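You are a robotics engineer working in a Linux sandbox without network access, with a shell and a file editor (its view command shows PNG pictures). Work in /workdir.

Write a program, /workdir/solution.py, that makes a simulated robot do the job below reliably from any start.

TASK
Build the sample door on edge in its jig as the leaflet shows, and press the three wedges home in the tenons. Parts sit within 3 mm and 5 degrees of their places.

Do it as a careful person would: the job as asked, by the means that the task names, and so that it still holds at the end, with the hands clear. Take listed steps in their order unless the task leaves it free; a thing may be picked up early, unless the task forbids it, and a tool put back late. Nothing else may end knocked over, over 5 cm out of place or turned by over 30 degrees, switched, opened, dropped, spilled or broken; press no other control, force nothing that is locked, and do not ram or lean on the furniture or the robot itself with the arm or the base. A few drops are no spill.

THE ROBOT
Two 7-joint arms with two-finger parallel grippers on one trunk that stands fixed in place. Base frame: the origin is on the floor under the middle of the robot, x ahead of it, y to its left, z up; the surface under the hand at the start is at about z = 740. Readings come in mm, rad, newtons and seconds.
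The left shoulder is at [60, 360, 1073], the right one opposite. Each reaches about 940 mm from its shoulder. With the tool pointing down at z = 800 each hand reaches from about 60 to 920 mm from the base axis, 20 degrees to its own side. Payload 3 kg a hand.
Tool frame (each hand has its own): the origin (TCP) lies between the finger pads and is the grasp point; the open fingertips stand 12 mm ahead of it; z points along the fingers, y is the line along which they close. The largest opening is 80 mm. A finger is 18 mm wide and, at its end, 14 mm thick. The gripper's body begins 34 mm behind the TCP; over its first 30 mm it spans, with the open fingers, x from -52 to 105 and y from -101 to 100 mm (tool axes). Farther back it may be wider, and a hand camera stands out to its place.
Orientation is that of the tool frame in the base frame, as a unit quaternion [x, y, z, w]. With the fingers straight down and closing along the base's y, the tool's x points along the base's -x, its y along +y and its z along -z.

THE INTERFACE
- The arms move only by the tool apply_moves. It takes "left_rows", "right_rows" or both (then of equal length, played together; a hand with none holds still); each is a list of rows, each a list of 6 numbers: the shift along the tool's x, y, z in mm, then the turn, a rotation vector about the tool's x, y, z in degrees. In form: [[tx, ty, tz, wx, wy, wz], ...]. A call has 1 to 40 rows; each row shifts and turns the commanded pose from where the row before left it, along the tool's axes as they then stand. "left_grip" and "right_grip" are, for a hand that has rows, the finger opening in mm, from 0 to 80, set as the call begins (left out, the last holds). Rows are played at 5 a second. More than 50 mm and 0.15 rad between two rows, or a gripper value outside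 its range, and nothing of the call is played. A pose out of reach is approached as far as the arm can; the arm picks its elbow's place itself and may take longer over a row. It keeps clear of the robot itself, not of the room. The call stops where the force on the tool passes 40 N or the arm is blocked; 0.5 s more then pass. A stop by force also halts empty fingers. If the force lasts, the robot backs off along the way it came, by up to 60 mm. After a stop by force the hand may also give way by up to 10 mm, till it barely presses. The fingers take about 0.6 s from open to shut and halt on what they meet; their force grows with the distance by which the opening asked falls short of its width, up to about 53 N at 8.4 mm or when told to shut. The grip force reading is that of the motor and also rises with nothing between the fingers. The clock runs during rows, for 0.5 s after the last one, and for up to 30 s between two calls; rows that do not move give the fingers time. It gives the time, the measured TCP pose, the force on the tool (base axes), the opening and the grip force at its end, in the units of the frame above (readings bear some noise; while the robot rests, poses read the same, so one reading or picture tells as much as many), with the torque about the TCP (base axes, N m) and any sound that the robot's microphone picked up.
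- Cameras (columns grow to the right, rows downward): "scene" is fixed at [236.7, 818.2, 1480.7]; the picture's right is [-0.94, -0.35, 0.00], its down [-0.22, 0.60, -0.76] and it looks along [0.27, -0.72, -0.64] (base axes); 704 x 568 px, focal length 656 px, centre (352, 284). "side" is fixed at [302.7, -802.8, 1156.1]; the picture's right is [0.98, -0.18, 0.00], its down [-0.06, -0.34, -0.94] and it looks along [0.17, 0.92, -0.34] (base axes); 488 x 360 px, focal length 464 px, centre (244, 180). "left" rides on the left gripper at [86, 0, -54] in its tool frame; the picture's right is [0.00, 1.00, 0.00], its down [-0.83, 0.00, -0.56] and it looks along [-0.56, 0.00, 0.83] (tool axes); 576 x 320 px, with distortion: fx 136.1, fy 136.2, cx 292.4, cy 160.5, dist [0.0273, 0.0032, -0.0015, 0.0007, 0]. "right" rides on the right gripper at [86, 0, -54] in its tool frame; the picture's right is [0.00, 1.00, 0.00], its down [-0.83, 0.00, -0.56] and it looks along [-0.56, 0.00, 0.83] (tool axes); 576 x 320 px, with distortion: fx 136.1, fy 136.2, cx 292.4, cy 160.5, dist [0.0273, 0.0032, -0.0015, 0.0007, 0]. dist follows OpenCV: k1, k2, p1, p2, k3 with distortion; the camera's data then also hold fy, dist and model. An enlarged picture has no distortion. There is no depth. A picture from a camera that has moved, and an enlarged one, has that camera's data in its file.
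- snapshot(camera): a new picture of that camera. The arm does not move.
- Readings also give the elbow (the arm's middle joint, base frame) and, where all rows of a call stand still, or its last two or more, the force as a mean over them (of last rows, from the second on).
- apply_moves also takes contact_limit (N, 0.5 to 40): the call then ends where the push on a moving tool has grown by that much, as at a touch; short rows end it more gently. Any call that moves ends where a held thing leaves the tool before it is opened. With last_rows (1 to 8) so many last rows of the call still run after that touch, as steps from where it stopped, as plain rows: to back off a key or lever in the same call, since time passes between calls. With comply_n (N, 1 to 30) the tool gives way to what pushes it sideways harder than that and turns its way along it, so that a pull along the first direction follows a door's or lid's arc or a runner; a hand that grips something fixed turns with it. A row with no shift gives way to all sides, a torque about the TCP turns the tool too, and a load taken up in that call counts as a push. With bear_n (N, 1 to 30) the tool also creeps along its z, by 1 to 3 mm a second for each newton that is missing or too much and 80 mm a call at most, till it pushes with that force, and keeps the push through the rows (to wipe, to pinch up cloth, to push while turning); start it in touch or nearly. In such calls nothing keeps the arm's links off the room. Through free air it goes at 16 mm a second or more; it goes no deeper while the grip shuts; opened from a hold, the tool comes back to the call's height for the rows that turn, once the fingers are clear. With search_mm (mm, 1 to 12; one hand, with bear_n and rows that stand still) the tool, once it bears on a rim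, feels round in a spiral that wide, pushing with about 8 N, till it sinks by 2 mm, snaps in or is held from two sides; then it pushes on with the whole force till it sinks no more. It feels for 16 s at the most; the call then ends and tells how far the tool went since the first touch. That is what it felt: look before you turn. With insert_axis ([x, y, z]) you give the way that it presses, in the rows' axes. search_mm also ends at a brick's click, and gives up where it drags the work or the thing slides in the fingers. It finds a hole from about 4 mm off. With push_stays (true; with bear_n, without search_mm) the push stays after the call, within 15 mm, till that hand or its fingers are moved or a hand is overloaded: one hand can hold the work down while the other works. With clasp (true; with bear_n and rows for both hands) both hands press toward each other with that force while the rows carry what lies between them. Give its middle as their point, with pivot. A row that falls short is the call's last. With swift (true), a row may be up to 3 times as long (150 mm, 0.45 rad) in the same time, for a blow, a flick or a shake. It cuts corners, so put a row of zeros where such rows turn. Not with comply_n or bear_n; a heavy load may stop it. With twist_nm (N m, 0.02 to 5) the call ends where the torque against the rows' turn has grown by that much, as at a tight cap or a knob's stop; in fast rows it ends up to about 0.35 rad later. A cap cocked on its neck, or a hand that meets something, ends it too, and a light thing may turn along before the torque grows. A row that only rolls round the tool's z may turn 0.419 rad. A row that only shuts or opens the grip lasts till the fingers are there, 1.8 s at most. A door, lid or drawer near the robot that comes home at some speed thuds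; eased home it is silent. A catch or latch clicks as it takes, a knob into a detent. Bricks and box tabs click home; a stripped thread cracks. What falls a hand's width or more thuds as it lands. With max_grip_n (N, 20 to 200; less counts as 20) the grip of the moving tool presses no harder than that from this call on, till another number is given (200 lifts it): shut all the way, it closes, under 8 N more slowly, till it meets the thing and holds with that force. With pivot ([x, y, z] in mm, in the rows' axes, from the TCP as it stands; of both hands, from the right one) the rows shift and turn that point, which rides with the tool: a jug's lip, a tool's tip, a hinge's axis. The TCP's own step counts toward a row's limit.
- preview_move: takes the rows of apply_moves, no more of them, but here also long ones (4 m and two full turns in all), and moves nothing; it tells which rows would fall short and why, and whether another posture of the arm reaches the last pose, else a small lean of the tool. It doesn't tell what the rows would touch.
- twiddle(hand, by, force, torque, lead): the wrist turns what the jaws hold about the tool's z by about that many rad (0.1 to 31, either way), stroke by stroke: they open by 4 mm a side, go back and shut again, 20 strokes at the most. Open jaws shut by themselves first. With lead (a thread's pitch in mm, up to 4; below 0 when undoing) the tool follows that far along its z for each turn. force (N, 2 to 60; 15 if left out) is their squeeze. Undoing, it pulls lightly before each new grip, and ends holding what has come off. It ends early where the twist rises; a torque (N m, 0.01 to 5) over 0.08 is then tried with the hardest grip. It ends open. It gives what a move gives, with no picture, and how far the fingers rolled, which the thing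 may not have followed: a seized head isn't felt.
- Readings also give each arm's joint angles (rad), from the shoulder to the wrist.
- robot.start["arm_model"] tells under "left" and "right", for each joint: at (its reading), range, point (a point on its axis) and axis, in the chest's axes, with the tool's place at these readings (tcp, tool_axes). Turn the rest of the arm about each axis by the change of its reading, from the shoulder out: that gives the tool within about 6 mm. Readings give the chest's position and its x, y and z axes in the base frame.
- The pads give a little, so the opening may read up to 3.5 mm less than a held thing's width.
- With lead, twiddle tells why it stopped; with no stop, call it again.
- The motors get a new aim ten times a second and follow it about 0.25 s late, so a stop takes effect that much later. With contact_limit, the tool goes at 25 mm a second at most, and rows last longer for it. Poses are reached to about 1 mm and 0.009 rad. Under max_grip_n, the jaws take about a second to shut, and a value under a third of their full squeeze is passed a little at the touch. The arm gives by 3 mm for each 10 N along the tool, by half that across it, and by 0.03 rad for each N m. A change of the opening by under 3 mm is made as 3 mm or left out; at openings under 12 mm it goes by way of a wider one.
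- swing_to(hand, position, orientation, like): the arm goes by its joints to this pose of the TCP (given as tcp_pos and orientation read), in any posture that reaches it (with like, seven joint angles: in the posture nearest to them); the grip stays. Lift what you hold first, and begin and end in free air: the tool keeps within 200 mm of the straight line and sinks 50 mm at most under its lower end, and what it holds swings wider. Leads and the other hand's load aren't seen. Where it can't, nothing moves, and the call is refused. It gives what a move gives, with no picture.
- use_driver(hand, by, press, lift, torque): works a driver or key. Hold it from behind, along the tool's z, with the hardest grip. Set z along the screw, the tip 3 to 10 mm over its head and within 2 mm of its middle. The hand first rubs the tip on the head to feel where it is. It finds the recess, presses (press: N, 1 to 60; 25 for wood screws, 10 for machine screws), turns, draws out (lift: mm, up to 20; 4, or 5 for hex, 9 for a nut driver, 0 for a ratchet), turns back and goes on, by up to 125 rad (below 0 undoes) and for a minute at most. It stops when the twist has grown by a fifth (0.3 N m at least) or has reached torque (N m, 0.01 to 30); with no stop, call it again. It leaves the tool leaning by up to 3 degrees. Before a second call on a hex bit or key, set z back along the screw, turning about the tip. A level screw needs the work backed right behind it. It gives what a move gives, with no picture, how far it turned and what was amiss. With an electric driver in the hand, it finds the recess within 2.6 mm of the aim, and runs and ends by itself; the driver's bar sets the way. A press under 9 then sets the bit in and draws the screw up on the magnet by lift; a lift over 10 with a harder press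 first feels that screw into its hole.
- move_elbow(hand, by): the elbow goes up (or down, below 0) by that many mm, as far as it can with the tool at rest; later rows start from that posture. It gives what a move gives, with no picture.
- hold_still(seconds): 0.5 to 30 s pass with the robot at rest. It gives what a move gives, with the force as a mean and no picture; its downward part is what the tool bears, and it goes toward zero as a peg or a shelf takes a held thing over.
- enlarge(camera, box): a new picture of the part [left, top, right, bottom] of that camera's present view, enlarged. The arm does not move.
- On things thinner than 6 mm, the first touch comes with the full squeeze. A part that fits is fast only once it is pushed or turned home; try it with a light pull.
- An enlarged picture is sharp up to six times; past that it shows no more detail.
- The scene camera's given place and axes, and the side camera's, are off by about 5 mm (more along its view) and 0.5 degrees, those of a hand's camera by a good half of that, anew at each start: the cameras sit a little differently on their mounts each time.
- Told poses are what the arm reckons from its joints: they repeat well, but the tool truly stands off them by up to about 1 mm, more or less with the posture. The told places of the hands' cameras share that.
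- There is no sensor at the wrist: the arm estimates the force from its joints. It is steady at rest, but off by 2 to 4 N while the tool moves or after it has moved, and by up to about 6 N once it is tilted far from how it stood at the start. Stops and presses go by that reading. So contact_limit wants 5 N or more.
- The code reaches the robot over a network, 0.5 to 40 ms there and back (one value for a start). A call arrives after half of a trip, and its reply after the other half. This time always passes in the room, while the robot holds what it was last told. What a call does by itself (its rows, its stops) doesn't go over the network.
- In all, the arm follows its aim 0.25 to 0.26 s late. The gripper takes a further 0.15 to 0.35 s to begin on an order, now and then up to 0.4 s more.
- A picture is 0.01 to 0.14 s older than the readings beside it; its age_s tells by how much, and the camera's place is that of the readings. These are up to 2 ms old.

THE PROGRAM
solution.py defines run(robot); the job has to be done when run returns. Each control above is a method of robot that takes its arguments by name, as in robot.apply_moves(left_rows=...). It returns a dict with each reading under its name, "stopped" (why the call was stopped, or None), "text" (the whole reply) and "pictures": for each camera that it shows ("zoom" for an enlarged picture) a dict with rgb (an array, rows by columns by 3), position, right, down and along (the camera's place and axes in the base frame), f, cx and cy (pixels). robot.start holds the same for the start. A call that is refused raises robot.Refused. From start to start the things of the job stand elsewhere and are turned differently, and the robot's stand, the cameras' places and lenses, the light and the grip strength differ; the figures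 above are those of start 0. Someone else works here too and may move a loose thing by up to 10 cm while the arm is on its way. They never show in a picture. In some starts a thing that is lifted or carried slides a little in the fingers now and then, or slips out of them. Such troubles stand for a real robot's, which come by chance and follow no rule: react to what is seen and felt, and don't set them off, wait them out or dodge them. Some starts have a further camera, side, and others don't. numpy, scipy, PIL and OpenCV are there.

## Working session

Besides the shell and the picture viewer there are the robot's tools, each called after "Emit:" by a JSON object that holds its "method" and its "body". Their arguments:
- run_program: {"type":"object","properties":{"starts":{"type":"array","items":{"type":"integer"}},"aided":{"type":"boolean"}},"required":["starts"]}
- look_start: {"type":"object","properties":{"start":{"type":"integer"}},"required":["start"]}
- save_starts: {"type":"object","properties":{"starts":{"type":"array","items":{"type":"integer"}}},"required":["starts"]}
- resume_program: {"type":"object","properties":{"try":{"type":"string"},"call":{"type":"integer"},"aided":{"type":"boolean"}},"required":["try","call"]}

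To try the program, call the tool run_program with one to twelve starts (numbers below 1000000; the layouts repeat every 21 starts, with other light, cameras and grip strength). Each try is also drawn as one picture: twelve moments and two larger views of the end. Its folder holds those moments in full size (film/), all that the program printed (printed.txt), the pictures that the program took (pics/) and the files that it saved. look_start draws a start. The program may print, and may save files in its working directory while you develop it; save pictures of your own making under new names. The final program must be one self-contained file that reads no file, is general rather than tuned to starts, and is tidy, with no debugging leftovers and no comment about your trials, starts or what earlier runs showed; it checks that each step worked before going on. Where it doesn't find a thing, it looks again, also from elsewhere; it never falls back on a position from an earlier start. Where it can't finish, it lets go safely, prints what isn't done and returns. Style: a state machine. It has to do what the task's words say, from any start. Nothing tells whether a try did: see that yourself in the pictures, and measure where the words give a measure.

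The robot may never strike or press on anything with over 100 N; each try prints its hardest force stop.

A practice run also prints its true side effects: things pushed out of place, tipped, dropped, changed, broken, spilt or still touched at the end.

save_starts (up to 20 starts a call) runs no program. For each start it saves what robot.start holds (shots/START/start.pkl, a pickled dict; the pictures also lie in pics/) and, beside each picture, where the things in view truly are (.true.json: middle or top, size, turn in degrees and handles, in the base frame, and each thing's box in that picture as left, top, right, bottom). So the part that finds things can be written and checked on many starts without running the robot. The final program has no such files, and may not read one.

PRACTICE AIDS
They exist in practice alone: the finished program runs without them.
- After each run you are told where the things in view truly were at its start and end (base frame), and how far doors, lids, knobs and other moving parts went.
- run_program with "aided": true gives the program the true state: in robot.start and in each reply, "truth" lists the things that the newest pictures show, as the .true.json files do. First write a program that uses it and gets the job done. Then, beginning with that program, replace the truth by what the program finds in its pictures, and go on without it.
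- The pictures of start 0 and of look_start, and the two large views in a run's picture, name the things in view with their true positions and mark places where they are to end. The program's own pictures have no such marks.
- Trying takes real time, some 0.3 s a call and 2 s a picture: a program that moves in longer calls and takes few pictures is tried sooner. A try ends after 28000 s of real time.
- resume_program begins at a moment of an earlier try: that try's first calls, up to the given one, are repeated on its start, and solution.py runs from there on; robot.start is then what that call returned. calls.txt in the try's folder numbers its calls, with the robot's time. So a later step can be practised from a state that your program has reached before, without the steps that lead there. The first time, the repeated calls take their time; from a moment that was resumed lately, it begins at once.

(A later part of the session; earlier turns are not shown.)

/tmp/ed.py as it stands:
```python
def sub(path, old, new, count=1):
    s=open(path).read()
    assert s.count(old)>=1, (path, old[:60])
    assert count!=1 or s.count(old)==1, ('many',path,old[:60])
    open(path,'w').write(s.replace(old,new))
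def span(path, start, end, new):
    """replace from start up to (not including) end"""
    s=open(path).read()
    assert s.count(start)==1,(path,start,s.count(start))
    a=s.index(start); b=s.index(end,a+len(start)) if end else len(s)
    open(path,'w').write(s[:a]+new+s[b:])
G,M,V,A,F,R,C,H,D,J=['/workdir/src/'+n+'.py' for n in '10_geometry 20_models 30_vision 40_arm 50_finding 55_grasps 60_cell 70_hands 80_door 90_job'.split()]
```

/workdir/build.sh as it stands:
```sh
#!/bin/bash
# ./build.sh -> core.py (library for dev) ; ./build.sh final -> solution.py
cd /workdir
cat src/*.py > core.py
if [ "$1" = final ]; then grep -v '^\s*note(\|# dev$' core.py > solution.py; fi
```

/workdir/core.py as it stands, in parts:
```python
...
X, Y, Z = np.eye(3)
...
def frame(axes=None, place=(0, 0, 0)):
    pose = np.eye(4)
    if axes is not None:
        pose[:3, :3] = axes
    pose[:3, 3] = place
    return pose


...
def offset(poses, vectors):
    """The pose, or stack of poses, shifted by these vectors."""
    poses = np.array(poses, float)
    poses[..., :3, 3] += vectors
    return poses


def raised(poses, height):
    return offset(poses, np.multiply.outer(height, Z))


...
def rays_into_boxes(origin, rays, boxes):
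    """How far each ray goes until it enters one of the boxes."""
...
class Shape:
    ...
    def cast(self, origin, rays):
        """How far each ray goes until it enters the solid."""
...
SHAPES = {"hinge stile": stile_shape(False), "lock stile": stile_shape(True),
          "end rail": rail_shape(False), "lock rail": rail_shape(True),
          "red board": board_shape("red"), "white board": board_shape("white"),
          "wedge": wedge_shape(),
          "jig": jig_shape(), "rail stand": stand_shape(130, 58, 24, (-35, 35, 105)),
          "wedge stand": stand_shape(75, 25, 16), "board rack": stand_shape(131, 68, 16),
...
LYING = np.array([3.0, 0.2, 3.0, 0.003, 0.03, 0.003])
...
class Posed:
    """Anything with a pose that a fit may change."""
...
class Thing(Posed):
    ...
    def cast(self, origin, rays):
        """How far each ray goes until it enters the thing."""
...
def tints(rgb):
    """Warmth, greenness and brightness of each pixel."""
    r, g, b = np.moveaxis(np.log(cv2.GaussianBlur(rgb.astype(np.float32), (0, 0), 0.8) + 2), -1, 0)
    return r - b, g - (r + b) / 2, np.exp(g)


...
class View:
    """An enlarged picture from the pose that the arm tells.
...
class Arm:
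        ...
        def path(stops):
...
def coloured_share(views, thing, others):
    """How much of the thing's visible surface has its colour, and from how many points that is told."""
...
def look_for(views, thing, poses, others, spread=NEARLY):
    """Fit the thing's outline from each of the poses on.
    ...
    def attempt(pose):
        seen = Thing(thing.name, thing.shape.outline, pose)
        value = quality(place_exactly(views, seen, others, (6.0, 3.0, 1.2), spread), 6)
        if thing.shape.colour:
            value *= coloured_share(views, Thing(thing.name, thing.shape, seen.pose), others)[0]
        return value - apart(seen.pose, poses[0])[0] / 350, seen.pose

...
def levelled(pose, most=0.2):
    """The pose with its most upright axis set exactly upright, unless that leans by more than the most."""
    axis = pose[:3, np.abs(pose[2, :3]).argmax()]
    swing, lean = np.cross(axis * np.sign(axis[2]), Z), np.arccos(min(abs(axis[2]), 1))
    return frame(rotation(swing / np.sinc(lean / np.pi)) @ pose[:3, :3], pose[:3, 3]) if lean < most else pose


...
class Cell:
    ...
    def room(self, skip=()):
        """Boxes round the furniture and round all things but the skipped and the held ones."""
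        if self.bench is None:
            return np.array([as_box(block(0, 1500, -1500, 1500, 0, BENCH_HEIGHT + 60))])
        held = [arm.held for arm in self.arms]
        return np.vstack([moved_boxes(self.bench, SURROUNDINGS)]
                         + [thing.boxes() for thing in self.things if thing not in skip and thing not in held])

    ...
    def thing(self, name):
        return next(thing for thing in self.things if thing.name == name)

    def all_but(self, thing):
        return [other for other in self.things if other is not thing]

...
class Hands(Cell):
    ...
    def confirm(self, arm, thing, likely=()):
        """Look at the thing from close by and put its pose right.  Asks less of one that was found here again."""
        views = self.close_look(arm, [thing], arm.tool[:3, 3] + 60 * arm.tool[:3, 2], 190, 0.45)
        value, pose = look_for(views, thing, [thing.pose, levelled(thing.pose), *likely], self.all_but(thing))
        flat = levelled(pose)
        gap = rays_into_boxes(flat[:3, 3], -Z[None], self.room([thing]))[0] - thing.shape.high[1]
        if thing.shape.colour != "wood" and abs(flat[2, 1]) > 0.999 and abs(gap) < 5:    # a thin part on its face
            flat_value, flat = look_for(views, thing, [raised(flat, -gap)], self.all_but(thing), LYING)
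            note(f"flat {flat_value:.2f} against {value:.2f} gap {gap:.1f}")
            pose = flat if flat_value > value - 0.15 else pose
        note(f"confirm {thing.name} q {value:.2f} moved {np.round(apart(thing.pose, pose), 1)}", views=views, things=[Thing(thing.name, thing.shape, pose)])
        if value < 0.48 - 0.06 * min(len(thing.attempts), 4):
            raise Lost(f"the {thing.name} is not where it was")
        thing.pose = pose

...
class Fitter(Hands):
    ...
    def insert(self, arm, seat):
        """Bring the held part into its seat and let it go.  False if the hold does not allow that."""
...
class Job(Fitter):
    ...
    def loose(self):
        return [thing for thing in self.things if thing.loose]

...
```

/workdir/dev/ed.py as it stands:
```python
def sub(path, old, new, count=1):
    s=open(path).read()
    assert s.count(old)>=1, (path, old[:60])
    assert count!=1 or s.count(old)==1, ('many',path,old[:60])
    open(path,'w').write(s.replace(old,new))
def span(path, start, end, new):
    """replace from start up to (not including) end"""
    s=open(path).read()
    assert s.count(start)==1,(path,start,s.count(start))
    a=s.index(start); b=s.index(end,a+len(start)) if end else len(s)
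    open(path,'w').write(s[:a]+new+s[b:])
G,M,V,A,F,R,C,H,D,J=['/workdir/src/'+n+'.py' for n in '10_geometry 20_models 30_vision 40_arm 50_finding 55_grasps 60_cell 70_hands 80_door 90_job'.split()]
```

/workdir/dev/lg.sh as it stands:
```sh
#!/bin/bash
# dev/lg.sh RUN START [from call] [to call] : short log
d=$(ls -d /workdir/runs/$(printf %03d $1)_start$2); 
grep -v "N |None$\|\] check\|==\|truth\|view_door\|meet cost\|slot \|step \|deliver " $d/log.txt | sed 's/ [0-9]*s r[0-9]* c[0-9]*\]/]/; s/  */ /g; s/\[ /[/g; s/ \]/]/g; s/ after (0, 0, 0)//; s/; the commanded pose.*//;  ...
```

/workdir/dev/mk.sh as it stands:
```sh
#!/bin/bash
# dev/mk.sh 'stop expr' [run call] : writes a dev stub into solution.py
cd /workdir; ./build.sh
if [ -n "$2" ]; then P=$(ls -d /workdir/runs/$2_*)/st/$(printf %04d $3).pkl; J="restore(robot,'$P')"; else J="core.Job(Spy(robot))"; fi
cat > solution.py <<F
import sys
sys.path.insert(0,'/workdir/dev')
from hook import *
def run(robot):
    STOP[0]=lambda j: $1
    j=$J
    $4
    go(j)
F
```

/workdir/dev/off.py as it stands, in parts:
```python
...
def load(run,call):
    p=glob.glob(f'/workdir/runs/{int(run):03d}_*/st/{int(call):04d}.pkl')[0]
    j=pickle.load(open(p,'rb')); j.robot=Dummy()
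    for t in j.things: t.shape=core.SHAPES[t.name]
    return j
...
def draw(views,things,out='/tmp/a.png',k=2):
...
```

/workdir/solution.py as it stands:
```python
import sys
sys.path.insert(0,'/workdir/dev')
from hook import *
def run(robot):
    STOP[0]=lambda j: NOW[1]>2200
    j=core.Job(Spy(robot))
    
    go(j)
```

View /tmp/m.png

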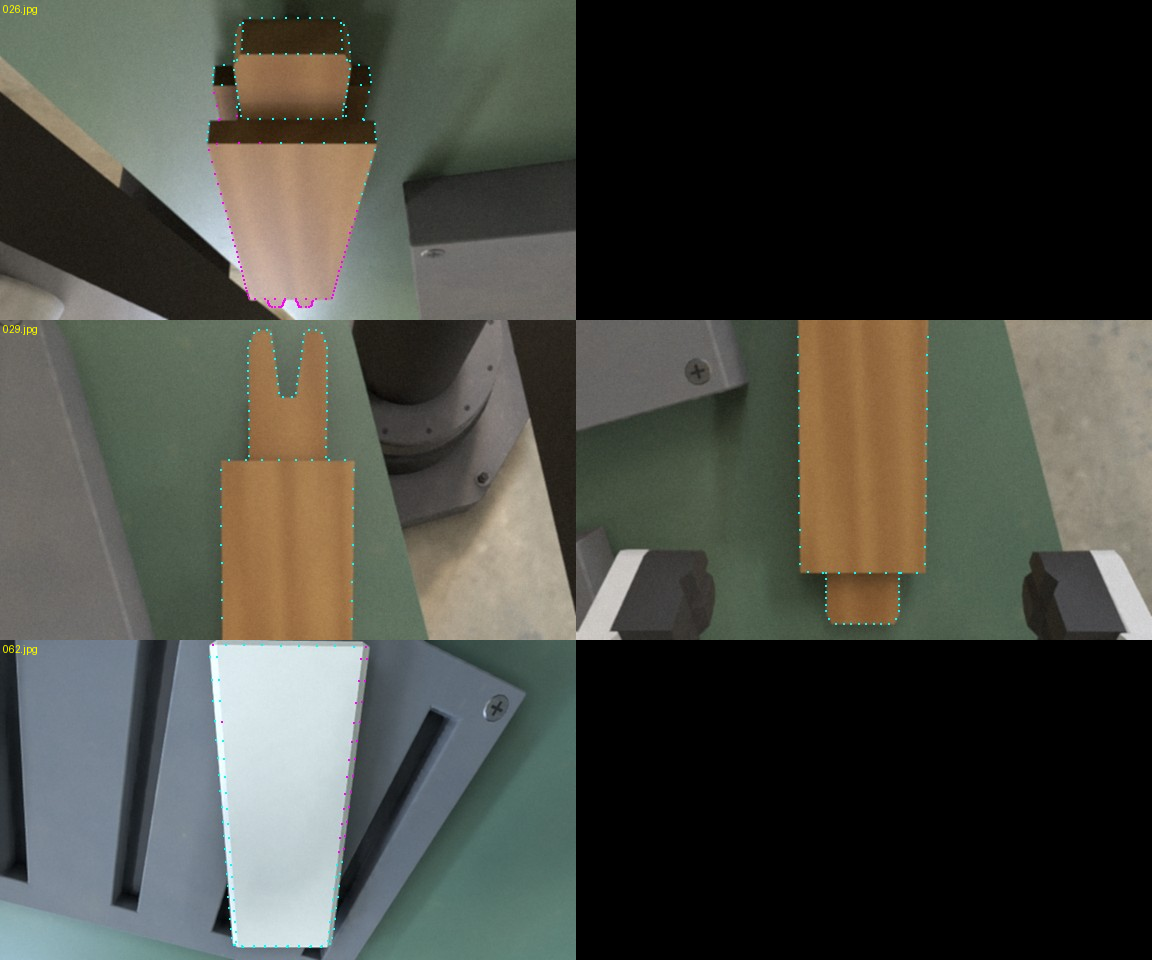

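```bash
cd /workdir; ls runs/050_start116/pics | wc -l; ls runs/050_start116/pics | grep "^25[5-8]\|^30[3-4]"; ls runs/050_start107/pics | grep "^62[0-3]"; ls runs/050_start107/pics | tail -3; du -sh runs; df -h /workdir | tail -1; cat > /tmp/g1.py <<'EOF'
import sys; sys.path.insert(0,'/workdir/dev')
from off import *
im=cv2.imread('runs/050_start116/ov/026.jpg')[...,::-1]
j=pickle.load(open('runs/050_start116/st/0253.pkl','rb')); cam=j.arms[0].camera; print(cam.cast,cam.light)
w,g,l=tints(im)
for x,y in ((290,90),(250,160),(300,160),(350,160),(250,210),(300,210),(340,210),(270,280),(310,280),(200,230),(150,150),(500,270)): print((x,y),round(w[y,x]-cam.cast[0],2),round(g[y,x]-cam.cast[1],2),round(l[y,x]/cam.light,2))
im=cv2.imread('runs/050_start116/ov/029.jpg')[...,::-1]; w,g,l=tints(im)
for x,y in ((520,260),(1100,100),(860,100),(100,200)): print((x,y),round(w[y,x]-cam.cast[0],2),round(g[y,x]-cam.cast[1],2),round(l[y,x]/cam.light,2))
EOF
python3 /tmp/g1.py
```

```text
698
303_zoom.json
303_zoom.png
623_zoom.json
623_zoom.png
989_zoom.png
999_zoom.json
999_zoom.png
7.2G	runs
/dev/vda        252G  9.7G   72G  12% /
(np.float32(0.05683422), np.float32(-0.00085276365)) 106.57772
(290, 90) 0.56 0.0 0.98
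(250, 160) 0.36 0.01 1.33
(300, 160) 0.4 0.0 1.28
(350, 160) 0.48 0.03 1.29
(250, 210) 0.28 -0.0 1.5
(300, 210) 0.31 -0.01 1.38
(340, 210) 0.41 0.02 1.36
(270, 280) 0.16 -0.03 1.67
(310, 280) 0.21 -0.02 1.49
(200, 230) -0.18 0.03 1.93
(150, 150) -0.07 0.07 1.46
(500, 270) 0.01 -0.0 1.04
(520, 260) 0.12 0.03 1.64
(1100, 100) 0.11 0.04 1.29
(860, 100) 0.75 0.1 1.09
(100, 200) -0.03 0.01 1.0
```

```bash
cd /workdir; cat > /tmp/g2.py <<'EOF'
import sys; sys.path.insert(0,'/workdir/dev')
from off import *
def view(run,n,j,arm):
    p=json.load(open(f'runs/{run}/pics/{n}_zoom.json')); p['rgb']=cv2.imread(f'runs/{run}/pics/{n}_zoom.png')[...,::-1].copy()
    told=frame(Rotation.from_matrix(np.column_stack([p['right'],p['down'],p['along']])).as_matrix(),p['position'])
    return View(p,told,j.arms[arm].camera,Posed(),np.zeros((0,15)))
def job(run,c):
    j=pickle.load(open(f'runs/{run}/st/{c:04d}.pkl','rb'))
    for t in j.things: t.shape=SHAPES[t.name]
    return j
j=job('050_start116',298); t=[t for t in j.loose() if 'rail' in t.name][0]; v=[view('050_start116',303,j,0)]
print(look_for(v,t,[t.pose],j.all_but(t))[0])
j=job('050_start107',618); t=[t for t in j.loose() if 'white' in t.name][0]; v=[view('050_start107',623,j,1)]
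print(v[0].pose[:3,3],t.pose[:3,3])
val,pose=look_for(v,t,[t.pose,levelled(t.pose)],j.all_but(t)); print(val,pose[:3,3],pose[2,:3])
flat=levelled(pose); gap=rays_into_boxes(flat[:3,3],-Z[None],j.room([t]))[0]-4.5; s=flat[:3,3]-v[0].pose[:3,3]; print(gap)
for p in (raised(flat,-gap),offset(flat,-gap*s/s[2]),raised(levelled(t.pose),flat[2,3]-gap-t.pose[2,3])):
    val,q=look_for(v,t,[p],j.all_but(t),LYING); print(val,p[:3,3],q[:3,3])
draw(v,[Thing(t.name,t.shape.outline,pose)],k=2)
EOF
ls runs/050_start107/pics | grep "^6[0-3]" | tr '\n' ' '; OMP_NUM_THREADS=1 python3 /tmp/g2.py; sed -n 621,627p runs/050_start107/calls.txt
```

```text
600_zoom.json 600_zoom.png 601_zoom.json 601_zoom.png 602_zoom.json 602_zoom.png 603_zoom.json 603_zoom.png 608_zoom.json 608_zoom.png 609_zoom.json 609_zoom.png 610_zoom.json 610_zoom.png 611_zoom.json 611_zoom.png 615_zoom.json 615_zoom.png 616_zoom.json 616_zoom.png 617_zoom.json 617_zoom.png 618_zoom.json 618_zoom.png 623_zoom.json 623_zoom.png 624_zoom.json 624_zoom.png 625_zoom.json 625_zoom.png 626_zoom.json 626_zoom.png 629_zoom.json 629_zoom.png 630_zoom.json 630_zoom.png 631_zoom.json 631_zoom.png 632_zoom.json 632_zoom.png 635_zoom.json 635_zoom.png 636_zoom.json 636_zoom.png 637_zoom.json 637_zoom.png 638_zoom.json 638_zoom.png -3.9782106126936306e-16
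[ 581.63 -120.92 1087.51] [ 635.38 -377.74  760.29]
-3.2481953634747437e-16 [ 635.38 -377.74  760.29] [-0. -1. -0.]
0.6809414607012076
-3.631592818464582e-16 [ 635.38 -377.74  759.6 ] [ 635.38 -377.74  759.6 ]
0.0 [ 635.49 -378.28  759.6 ] [ 635.49 -378.28  759.6 ]
-3.2481953634747437e-16 [ 635.38 -377.74  759.6 ] [ 635.38 -377.74  759.6 ]
621 798.4 s apply_moves
622 798.5 s enlarge
623 801.3 s apply_moves
624 802.9 s apply_moves
625 804.2 s apply_moves
626 805.3 s apply_moves
627 805.4 s preview_move
```

```bash
cd /workdir; python3 - <<'EOF'
import cv2,glob,numpy as np
for run,ov in (('050_start116','026'),('050_start107','062')):
    a=cv2.resize(cv2.imread(f'runs/{run}/ov/{ov}.jpg')[:320,:576],(36,20),interpolation=cv2.INTER_AREA).astype(float)
    print(min((np.abs(cv2.resize(cv2.imread(f),(36,20),interpolation=cv2.INTER_AREA)-a).mean(),f) for f in glob.glob(f'runs/{run}/pics/*_zoom.png')))
EOF
```

```text
(np.float64(0.8171296296296297), 'runs/050_start116/pics/288_zoom.png')
(np.float64(0.49722222222222223), 'runs/050_start107/pics/669_zoom.png')
```

```bash
cd /workdir; sed -i "s/job('050_start116',298)/job('050_start116',253)/; s/'050_start116',303/'050_start116',288/; s/'050_start107',623/'050_start107',669/" /tmp/g2.py; cat > /tmp/e6.py <<'EOF'
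import sys; sys.path.insert(0,'/workdir/dev')
from ed import *
sub(F,'''        if thing.shape.colour:
            value *= coloured_share(views, Thing(thing.name, thing.shape, seen.pose), others)[0]
''','''        if thing.shape.colour:      # edges that match well count even where glare washes the colour out
            value *= max(coloured_share(views, Thing(thing.name, thing.shape, seen.pose), others)[0], value - 0.1)
''')
EOF
python3 /tmp/e6.py; ./build.sh; OMP_NUM_THREADS=1 python3 /tmp/g2.py
```

```text
0.49662809882316483
[ 614.58 -333.59  882.72] [ 635.38 -377.74  760.29]
0.8175480316528357 [ 634.03 -374.67  763.  ] [ 0.02 -1.   -0.  ]
3.390213450930915
0.5095097463955239 [ 634.03 -374.67  759.61] [ 635.39 -378.15  759.8 ]
0.513772603595561 [ 634.59 -375.84  759.61] [ 635.4  -378.14  759.8 ]
0.5175318183720024 [ 635.38 -377.74  759.61] [ 635.42 -378.22  759.79]
```

View /tmp/a.png

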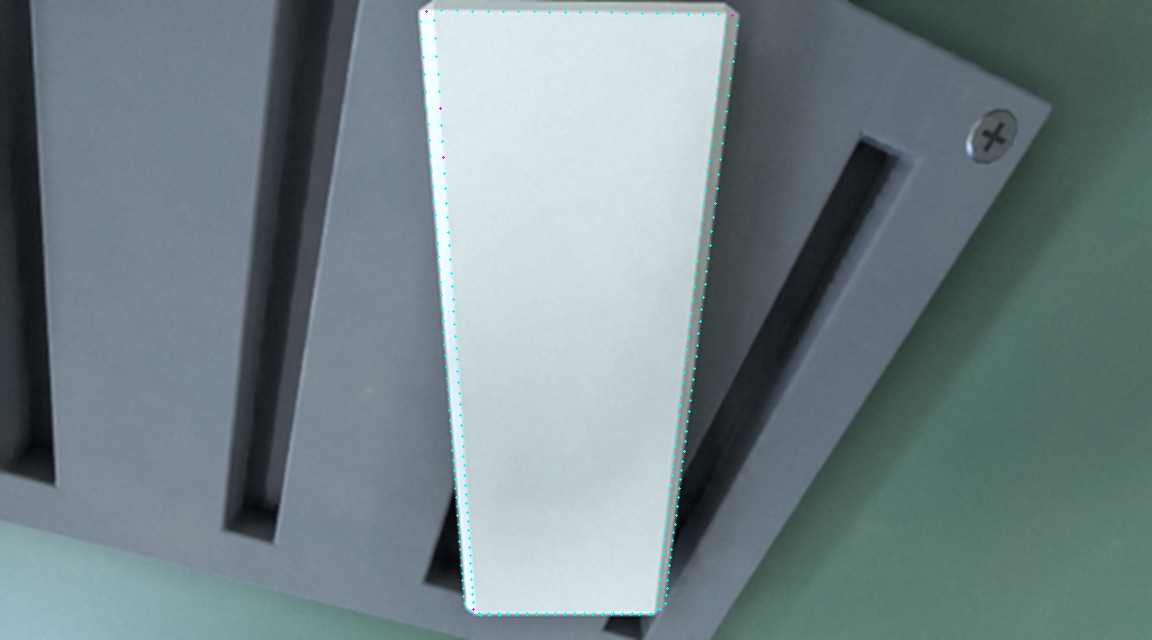

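```bash
cd /workdir; for f in runs/03[3-9]*/log.txt runs/04*/log.txt runs/05*/log.txt; do grep -A6 "fetch .* board .*width 4" $f | grep "flat\|confirm\|grip\|TROUBLE\|fetch" | sed 's/ [0-9]*s r[0-9]* c[0-9]*\]/]/; s/  */ /g' | awk -v f=${f:5:12} '/fetch/{printf "\n%s %s %s",f,$1,substr($0,index($0,"grasp"),28);next} /flat/{printf " | %s",substr($0,index($0,"flat"),34);next} /TROUBLE/{printf " | %s",substr($0,index($0,"TROUBLE"),45);next} /grip/{printf " | %s",substr($0,index($0,"opening"),45)}'; done | cut -c1-210; echo; dev/lg.sh 50 107 670 700 | cut -c1-200
```

```text
041_start42/ [617] grasp [ -0. -10.5 0. ] z [ 0 | flat 0.55 against 0.65 gap 1.7 | opening 42.1 change [-0.49 0.42 -1.3 -0. -0.2
043_start50/ [521] grasp [-40. -10.5 0. ] z [ 0 | flat 0.62 against 0.82 gap 2.2 | opening 42.3 change [-0.32 -0.11 0.07 0.16 0.
044_start49/ [806] grasp [ 20. -10.5 0. ] z [ 0 | flat 0.58 against 0.70 gap 1.6 | opening 42.2 change [ 0.02 2.22 -1.02 0.12 -0
044_start51/ [549] grasp [ 0. -10.5 0. ] z [ 0. | flat 0.48 against 0.63 gap 2.3 | opening 42.2 change [-0.25 0.27 0.05 -0.02 0.
050_start107 [618] grasp [ 40. -10.5 0. ] z [ 0 | flat 0.56 against 0.82 gap 3.0 | TROUBLE the fingers did not get the white boa
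050_start107 [670] grasp [-40. -10.5 0. ] z [ 0 | flat 0.58 against 0.78 gap 2.6 | opening 42.1 change [ 0.97 -0.07 0.52 0.04 -0

[670] leaflet 0.89 moved [6.7 0.2]
[670] found lock stile 0.68 [414.95 -261.38 757.49] [0. 0. 1.]
[670] found white board 0.48 [565.01 -374.27 760.35] [-0.01 -1. 0.]
[670] missing []
[670] fetch white board at [565.01 -374.27 760.35] right cost 1.1 grasp [-40. -10.5 0.] z [0. -0.01 -1.] width 43.4 opening 69.4
[674] flat 0.58 against 0.78 gap 2.6
[674] confirm white board q 0.78 moved [3.1 0.9] #063
[680] grip white board q 0.73 opening 42.1 change [0.97 -0.07 0.52 0.04 -0.1 0.43] #064
[688] pass_on q 0.79 moved [2.4 1.3] #065
[697] grip white board q 0.70 opening 8.3 change [0.06 -0.25 0.16 -0.05 -0.11 0.03] #066
```

```bash
cd /workdir; cat > /tmp/e7.py <<'EOF'
import sys; sys.path.insert(0,'/workdir/dev')
from ed import *
sub(H,"flat if flat_value > value - 0.15 else pose","flat if flat_value > 0.5 * value else pose")
EOF
python3 /tmp/e7.py; dev/mk.sh "NOW[1]>2200"; for s in 108 109 122; do dev/lg.sh 50 $s | grep -i "no way\|preview\|entered [1-9]\|press \|drag\|travel\|out of reach\|passed its limit" | cut -c1-170; done
```

```text
[77] drag end rail by [-14.52 -13.87 0.] 24 deg left cost 0.1 opening 75.0 at [854.31 196.91 775.26] z [0.2 -0.17 -0.97] then 2.1665515224311687
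[585] no way for right
[519] entered 2 None at [0.01 1.01 0.95 -0.03 0.15 0.05] force [0. 0.9 -2.8]
```

Emit:
{"method": "run_program", "body": {"starts": [111,115,121,123,124]}}

```text
start 111: the program ran to its end; ended at 841 s after 596 calls; force stops 1, the hardest at 40 N; side effects: none; picture: runs/051_start111/film.png
truly, at the start (base frame, mm): hinge stile middle [441.0, -12.0, 758.0], turned 95.0 degrees; lock stile middle [358.0, 93.0, 758.0], turned -87.0 degrees; end rail middle [625.0, 26.0, 751.0], turned -8.0 degrees; lock rail middle [727.0, 273.0, 751.0], turned -121.0 degrees; end rail middle [553.0, 380.0, 758.0], turned 87.0 degrees; red door board middle [401.0, -280.0, 767.0], turned -90.0 degrees; red door board middle [533.0, -280.0, 767.0], turned -90.0 degrees; white door board middle [489.0, -280.0, 767.0], turned -90.0 degrees; white door board middle [621.0, -280.0, 767.0], turned -90.0 degrees; red door board middle [445.0, -280.0, 767.0], turned -90.0 degrees; red door board middle [577.0, -280.0, 767.0], turned -90.0 degrees; tenon wedge middle [468.0, 425.0, 763.0], turned -90.0 degrees; tenon wedge middle [516.0, 425.0, 763.0], turned -90.0 degrees; tenon wedge middle [563.0, 426.0, 763.0], turned -90.0 degrees; leaflet middle [770.0, -37.0, 873.0], turned -91.0 degrees; mitred side middle [521.0, -533.0, 751.0], turned 0.0 degrees
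truly, at the end (base frame, mm): hinge stile middle [556.0, 20.0, 766.0], turned 90.0 degrees; lock stile middle [556.0, 19.0, 922.0], turned -90.0 degrees; end rail middle [556.0, 152.0, 853.0], turned -90.0 degrees; lock rail middle [556.0, 19.0, 853.0], turned 90.0 degrees; end rail middle [556.0, -112.0, 853.0], turned 90.0 degrees; red door board middle [556.0, -47.0, 887.0], turned -90.0 degrees; red door board middle [556.0, -46.0, 800.0], turned -90.0 degrees; white door board middle [556.0, 86.0, 843.0], turned -90.0 degrees; white door board middle [556.0, -47.0, 843.0], turned -90.0 degrees; red door board middle [557.0, 86.0, 887.0], turned -90.0 degrees; red door board middle [556.0, 85.0, 800.0], turned -90.0 degrees; tenon wedge middle [556.0, -112.0, 943.0], turned -90.0 degrees; tenon wedge middle [556.0, 152.0, 943.0], turned 90.0 degrees; tenon wedge middle [556.0, 19.0, 943.0], turned -90.0 degrees; mitred side middle [521.0, -533.0, 751.0], turned 0.0 degrees
The door is built and wedged.

start 115: the program ran to its end; ended at 1036 s after 749 calls; force stops 0; side effects: none; picture: runs/051_start115/film.png
truly, at the start (base frame, mm): hinge stile middle [428.0, -104.0, 758.0], turned -93.0 degrees; lock stile middle [347.0, -110.0, 758.0], turned -94.0 degrees; end rail middle [358.0, 339.0, 751.0], turned 148.0 degrees; lock rail middle [699.0, 279.0, 751.0], turned -97.0 degrees; end rail middle [577.0, 36.0, 751.0], turned 176.0 degrees; red door board middle [351.0, -380.0, 767.0], turned -90.0 degrees; red door board middle [483.0, -380.0, 767.0], turned -90.0 degrees; white door board middle [439.0, -380.0, 767.0], turned -90.0 degrees; white door board middle [571.0, -380.0, 767.0], turned -90.0 degrees; red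 door board middle [395.0, -380.0, 767.0], turned -90.0 degrees; red door board middle [527.0, -380.0, 767.0], turned -90.0 degrees; tenon wedge middle [418.0, 325.0, 763.0], turned -90.0 degrees; tenon wedge middle [466.0, 325.0, 763.0], turned -90.0 degrees; tenon wedge middle [514.0, 325.0, 763.0], turned -90.0 degrees; leaflet middle [715.0, -30.0, 873.0], turned -84.0 degrees; mitred side middle [471.0, -633.0, 751.0], turned 0.0 degrees
truly, at the end (base frame, mm): hinge stile middle [506.0, -80.0, 766.0], turned -90.0 degrees; lock stile middle [506.0, -81.0, 922.0], turned -90.0 degrees; end rail middle [506.0, -213.0, 853.0], turned 90.0 degrees; lock rail middle [506.0, -81.0, 853.0], turned -90.0 degrees; end rail middle [506.0, 52.0, 853.0], turned -90.0 degrees; red door board middle [506.0, -14.0, 887.0], turned -90.0 degrees; red door board middle [506.0, -15.0, 800.0], turned -90.0 degrees; white door board middle [506.0, -14.0, 843.0], turned -90.0 degrees; white door board middle [506.0, -147.0, 843.0], turned -90.0 degrees; red door board middle [506.0, -147.0, 887.0], turned -90.0 degrees; red door board middle [506.0, -147.0, 800.0], turned 90.0 degrees; tenon wedge middle [506.0, -213.0, 943.0], turned -90.0 degrees; tenon wedge middle [506.0, 52.0, 943.0], turned -90.0 degrees; tenon wedge middle [506.0, -81.0, 943.0], turned -91.0 degrees
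Trouble in state put_aside: the lock rail has left the fingers
Trouble in state fit_in: the red board has left the fingers
The door is built and wedged.

start 121: the program ran to its end; ended at 935 s after 682 calls; force stops 0; side effects: none; picture: runs/051_start121/film.png
truly, at the start (base frame, mm): hinge stile middle [397.0, -21.0, 758.0], turned 85.0 degrees; lock stile middle [308.0, -10.0, 758.0], turned -80.0 degrees; end rail middle [404.0, 241.0, 774.0], turned 56.0 degrees; lock rail middle [597.0, 155.0, 751.0], turned 172.0 degrees; end rail middle [664.0, 369.0, 751.0], turned 175.0 degrees; red door board middle [351.0, -280.0, 767.0], turned -90.0 degrees; red door board middle [483.0, -280.0, 767.0], turned -90.0 degrees; white door board middle [439.0, -280.0, 767.0], turned -90.0 degrees; white door board middle [571.0, -280.0, 767.0], turned -90.0 degrees; red door board middle [395.0, -280.0, 767.0], turned -90.0 degrees; red door board middle [527.0, -280.0, 767.0], turned -90.0 degrees; tenon wedge middle [418.0, 425.0, 763.0], turned -90.0 degrees; tenon wedge middle [466.0, 425.0, 763.0], turned -90.0 degrees; tenon wedge middle [514.0, 425.0, 763.0], turned -90.0 degrees; leaflet middle [746.0, 13.0, 873.0], turned -90.0 degrees
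truly, at the end (base frame, mm): hinge stile middle [506.0, 20.0, 766.0], turned 90.0 degrees; lock stile middle [506.0, 20.0, 922.0], turned -90.0 degrees; end rail middle [506.0, 152.0, 853.0], turned -90.0 degrees; lock rail middle [506.0, 20.0, 853.0], turned -90.0 degrees; end rail middle [506.0, -112.0, 853.0], turned 90.0 degrees; red door board middle [506.0, -46.0, 887.0], turned -90.0 degrees; red door board middle [506.0, 86.0, 800.0], turned -90.0 degrees; white door board middle [506.0, 86.0, 843.0], turned -90.0 degrees; white door board middle [506.0, -46.0, 843.0], turned -90.0 degrees; red door board middle [506.0, 86.0, 887.0], turned -90.0 degrees; red door board middle [506.0, -46.0, 800.0], turned -90.0 degrees; tenon wedge middle [506.0, -112.0, 943.0], turned -90.0 degrees; tenon wedge middle [506.0, 20.0, 943.0], turned 90.0 degrees; tenon wedge middle [506.0, 152.0, 943.0], turned -90.0 degrees; mitred side middle [471.0, -533.0, 751.0], turned 0.0 degrees; mitred side middle [471.0, -597.0, 751.0], turned 180.0 degrees
Trouble in state fetch: the end rail has left the fingers
Trouble in state deliver: the rail's side cannot be made out
The door is built and wedged.

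start 123: the program ran to its end; ended at 767 s after 555 calls; force stops 0; side effects: none; picture: runs/051_start123/film.png
truly, at the start (base frame, mm): hinge stile middle [423.0, -144.0, 758.0], turned -85.0 degrees; lock stile middle [341.0, -80.0, 758.0], turned -90.0 degrees; end rail middle [626.0, 260.0, 751.0], turned 5.0 degrees; lock rail middle [389.0, 76.0, 751.0], turned 48.0 degrees; end rail middle [413.0, 379.0, 751.0], turned -81.0 degrees; red door board middle [351.0, -380.0, 767.0], turned -90.0 degrees; red door board middle [483.0, -380.0, 767.0], turned -90.0 degrees; white door board middle [439.0, -380.0, 767.0], turned -90.0 degrees; white door board middle [571.0, -380.0, 767.0], turned -90.0 degrees; red door board middle [395.0, -380.0, 767.0], turned -90.0 degrees; red door board middle [527.0, -380.0, 767.0], turned -90.0 degrees; tenon wedge middle [418.0, 325.0, 763.0], turned -90.0 degrees; tenon wedge middle [466.0, 325.0, 763.0], turned -90.0 degrees; tenon wedge middle [514.0, 325.0, 763.0], turned -90.0 degrees; leaflet middle [740.0, -80.0, 873.0], turned -90.0 degrees
truly, at the end (base frame, mm): hinge stile middle [506.0, -80.0, 766.0], turned -90.0 degrees; lock stile middle [506.0, -81.0, 922.0], turned -90.0 degrees; end rail middle [506.0, 52.0, 853.0], turned -90.0 degrees; lock rail middle [506.0, -81.0, 853.0], turned 90.0 degrees; end rail middle [506.0, -213.0, 853.0], turned 90.0 degrees; red door board middle [506.0, -146.0, 887.0], turned -90.0 degrees; red door board middle [506.0, -14.0, 800.0], turned -90.0 degrees; white door board middle [506.0, -15.0, 843.0], turned -90.0 degrees; white door board middle [506.0, -147.0, 843.0], turned -90.0 degrees; red door board middle [506.0, -15.0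, 887.0], turned -90.0 degrees; red door board middle [506.0, -147.0, 800.0], turned -90.0 degrees; tenon wedge middle [506.0, -213.0, 943.0], turned -90.0 degrees; tenon wedge middle [506.0, 52.0, 943.0], turned -90.0 degrees; tenon wedge middle [506.0, -81.0, 943.0], turned -90.0 degrees
The door is built and wedged.

start 124: the program ran to its end; ended at 91 s after 101 calls; force stops 0; side effects: none; picture: runs/051_start124/film.png
truly, at the start (base frame, mm): hinge stile middle [572.0, 132.0, 758.0], turned -100.0 degrees; lock stile middle [456.0, -8.0, 758.0], turned -95.0 degrees; end rail middle [740.0, -7.0, 758.0], turned 147.0 degrees; lock rail middle [743.0, 111.0, 818.0], turned -179.0 degrees; end rail middle [819.0, 432.0, 751.0], turned -120.0 degrees; red door board middle [501.0, -230.0, 767.0], turned -90.0 degrees; red door board middle [633.0, -230.0, 767.0], turned -90.0 degrees; white door board middle [589.0, -230.0, 767.0], turned -90.0 degrees; white door board middle [721.0, -230.0, 767.0], turned -90.0 degrees; red door board middle [545.0, -230.0, 767.0], turned -90.0 degrees; red door board middle [677.0, -230.0, 767.0], turned -90.0 degrees; tenon wedge middle [568.0, 475.0, 763.0], turned -90.0 degrees; tenon wedge middle [616.0, 475.0, 763.0], turned -90.0 degrees; tenon wedge middle [664.0, 475.0, 763.0], turned -90.0 degrees; mitred side middle [621.0, -483.0, 751.0], turned 0.0 degrees
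truly, at the end (base frame, mm): hinge stile middle [572.0, 132.0, 758.0], turned -100.0 degrees; lock stile middle [456.0, -8.0, 758.0], turned -95.0 degrees; end rail middle [740.0, -7.0, 758.0], turned 147.0 degrees; lock rail middle [743.0, 111.0, 818.0], turned -179.0 degrees; end rail middle [819.0, 432.0, 751.0], turned -120.0 degrees; red door board middle [501.0, -230.0, 767.0], turned -90.0 degrees; red door board middle [633.0, -230.0, 767.0], turned -90.0 degrees; white door board middle [589.0, -230.0, 767.0], turned -90.0 degrees; white door board middle [721.0, -230.0, 767.0], turned -90.0 degrees; red door board middle [545.0, -230.0, 767.0], turned -90.0 degrees; red door board middle [677.0, -230.0, 767.0], turned -90.0 degrees; tenon wedge middle [568.0, 475.0, 763.0], turned -90.0 degrees; tenon wedge middle [616.0, 475.0, 763.0], turned -90.0 degrees; tenon wedge middle [664.0, 475.0, 763.0], turned -90.0 degrees
The rail is stuck through the leaflet.
The rail is stuck through the leaflet.
Not done: hinge stile, end rail, lock rail, end rail, red board, red board, white board, white board, red board, red board, lock stile, wedge, wedge, wedge
```

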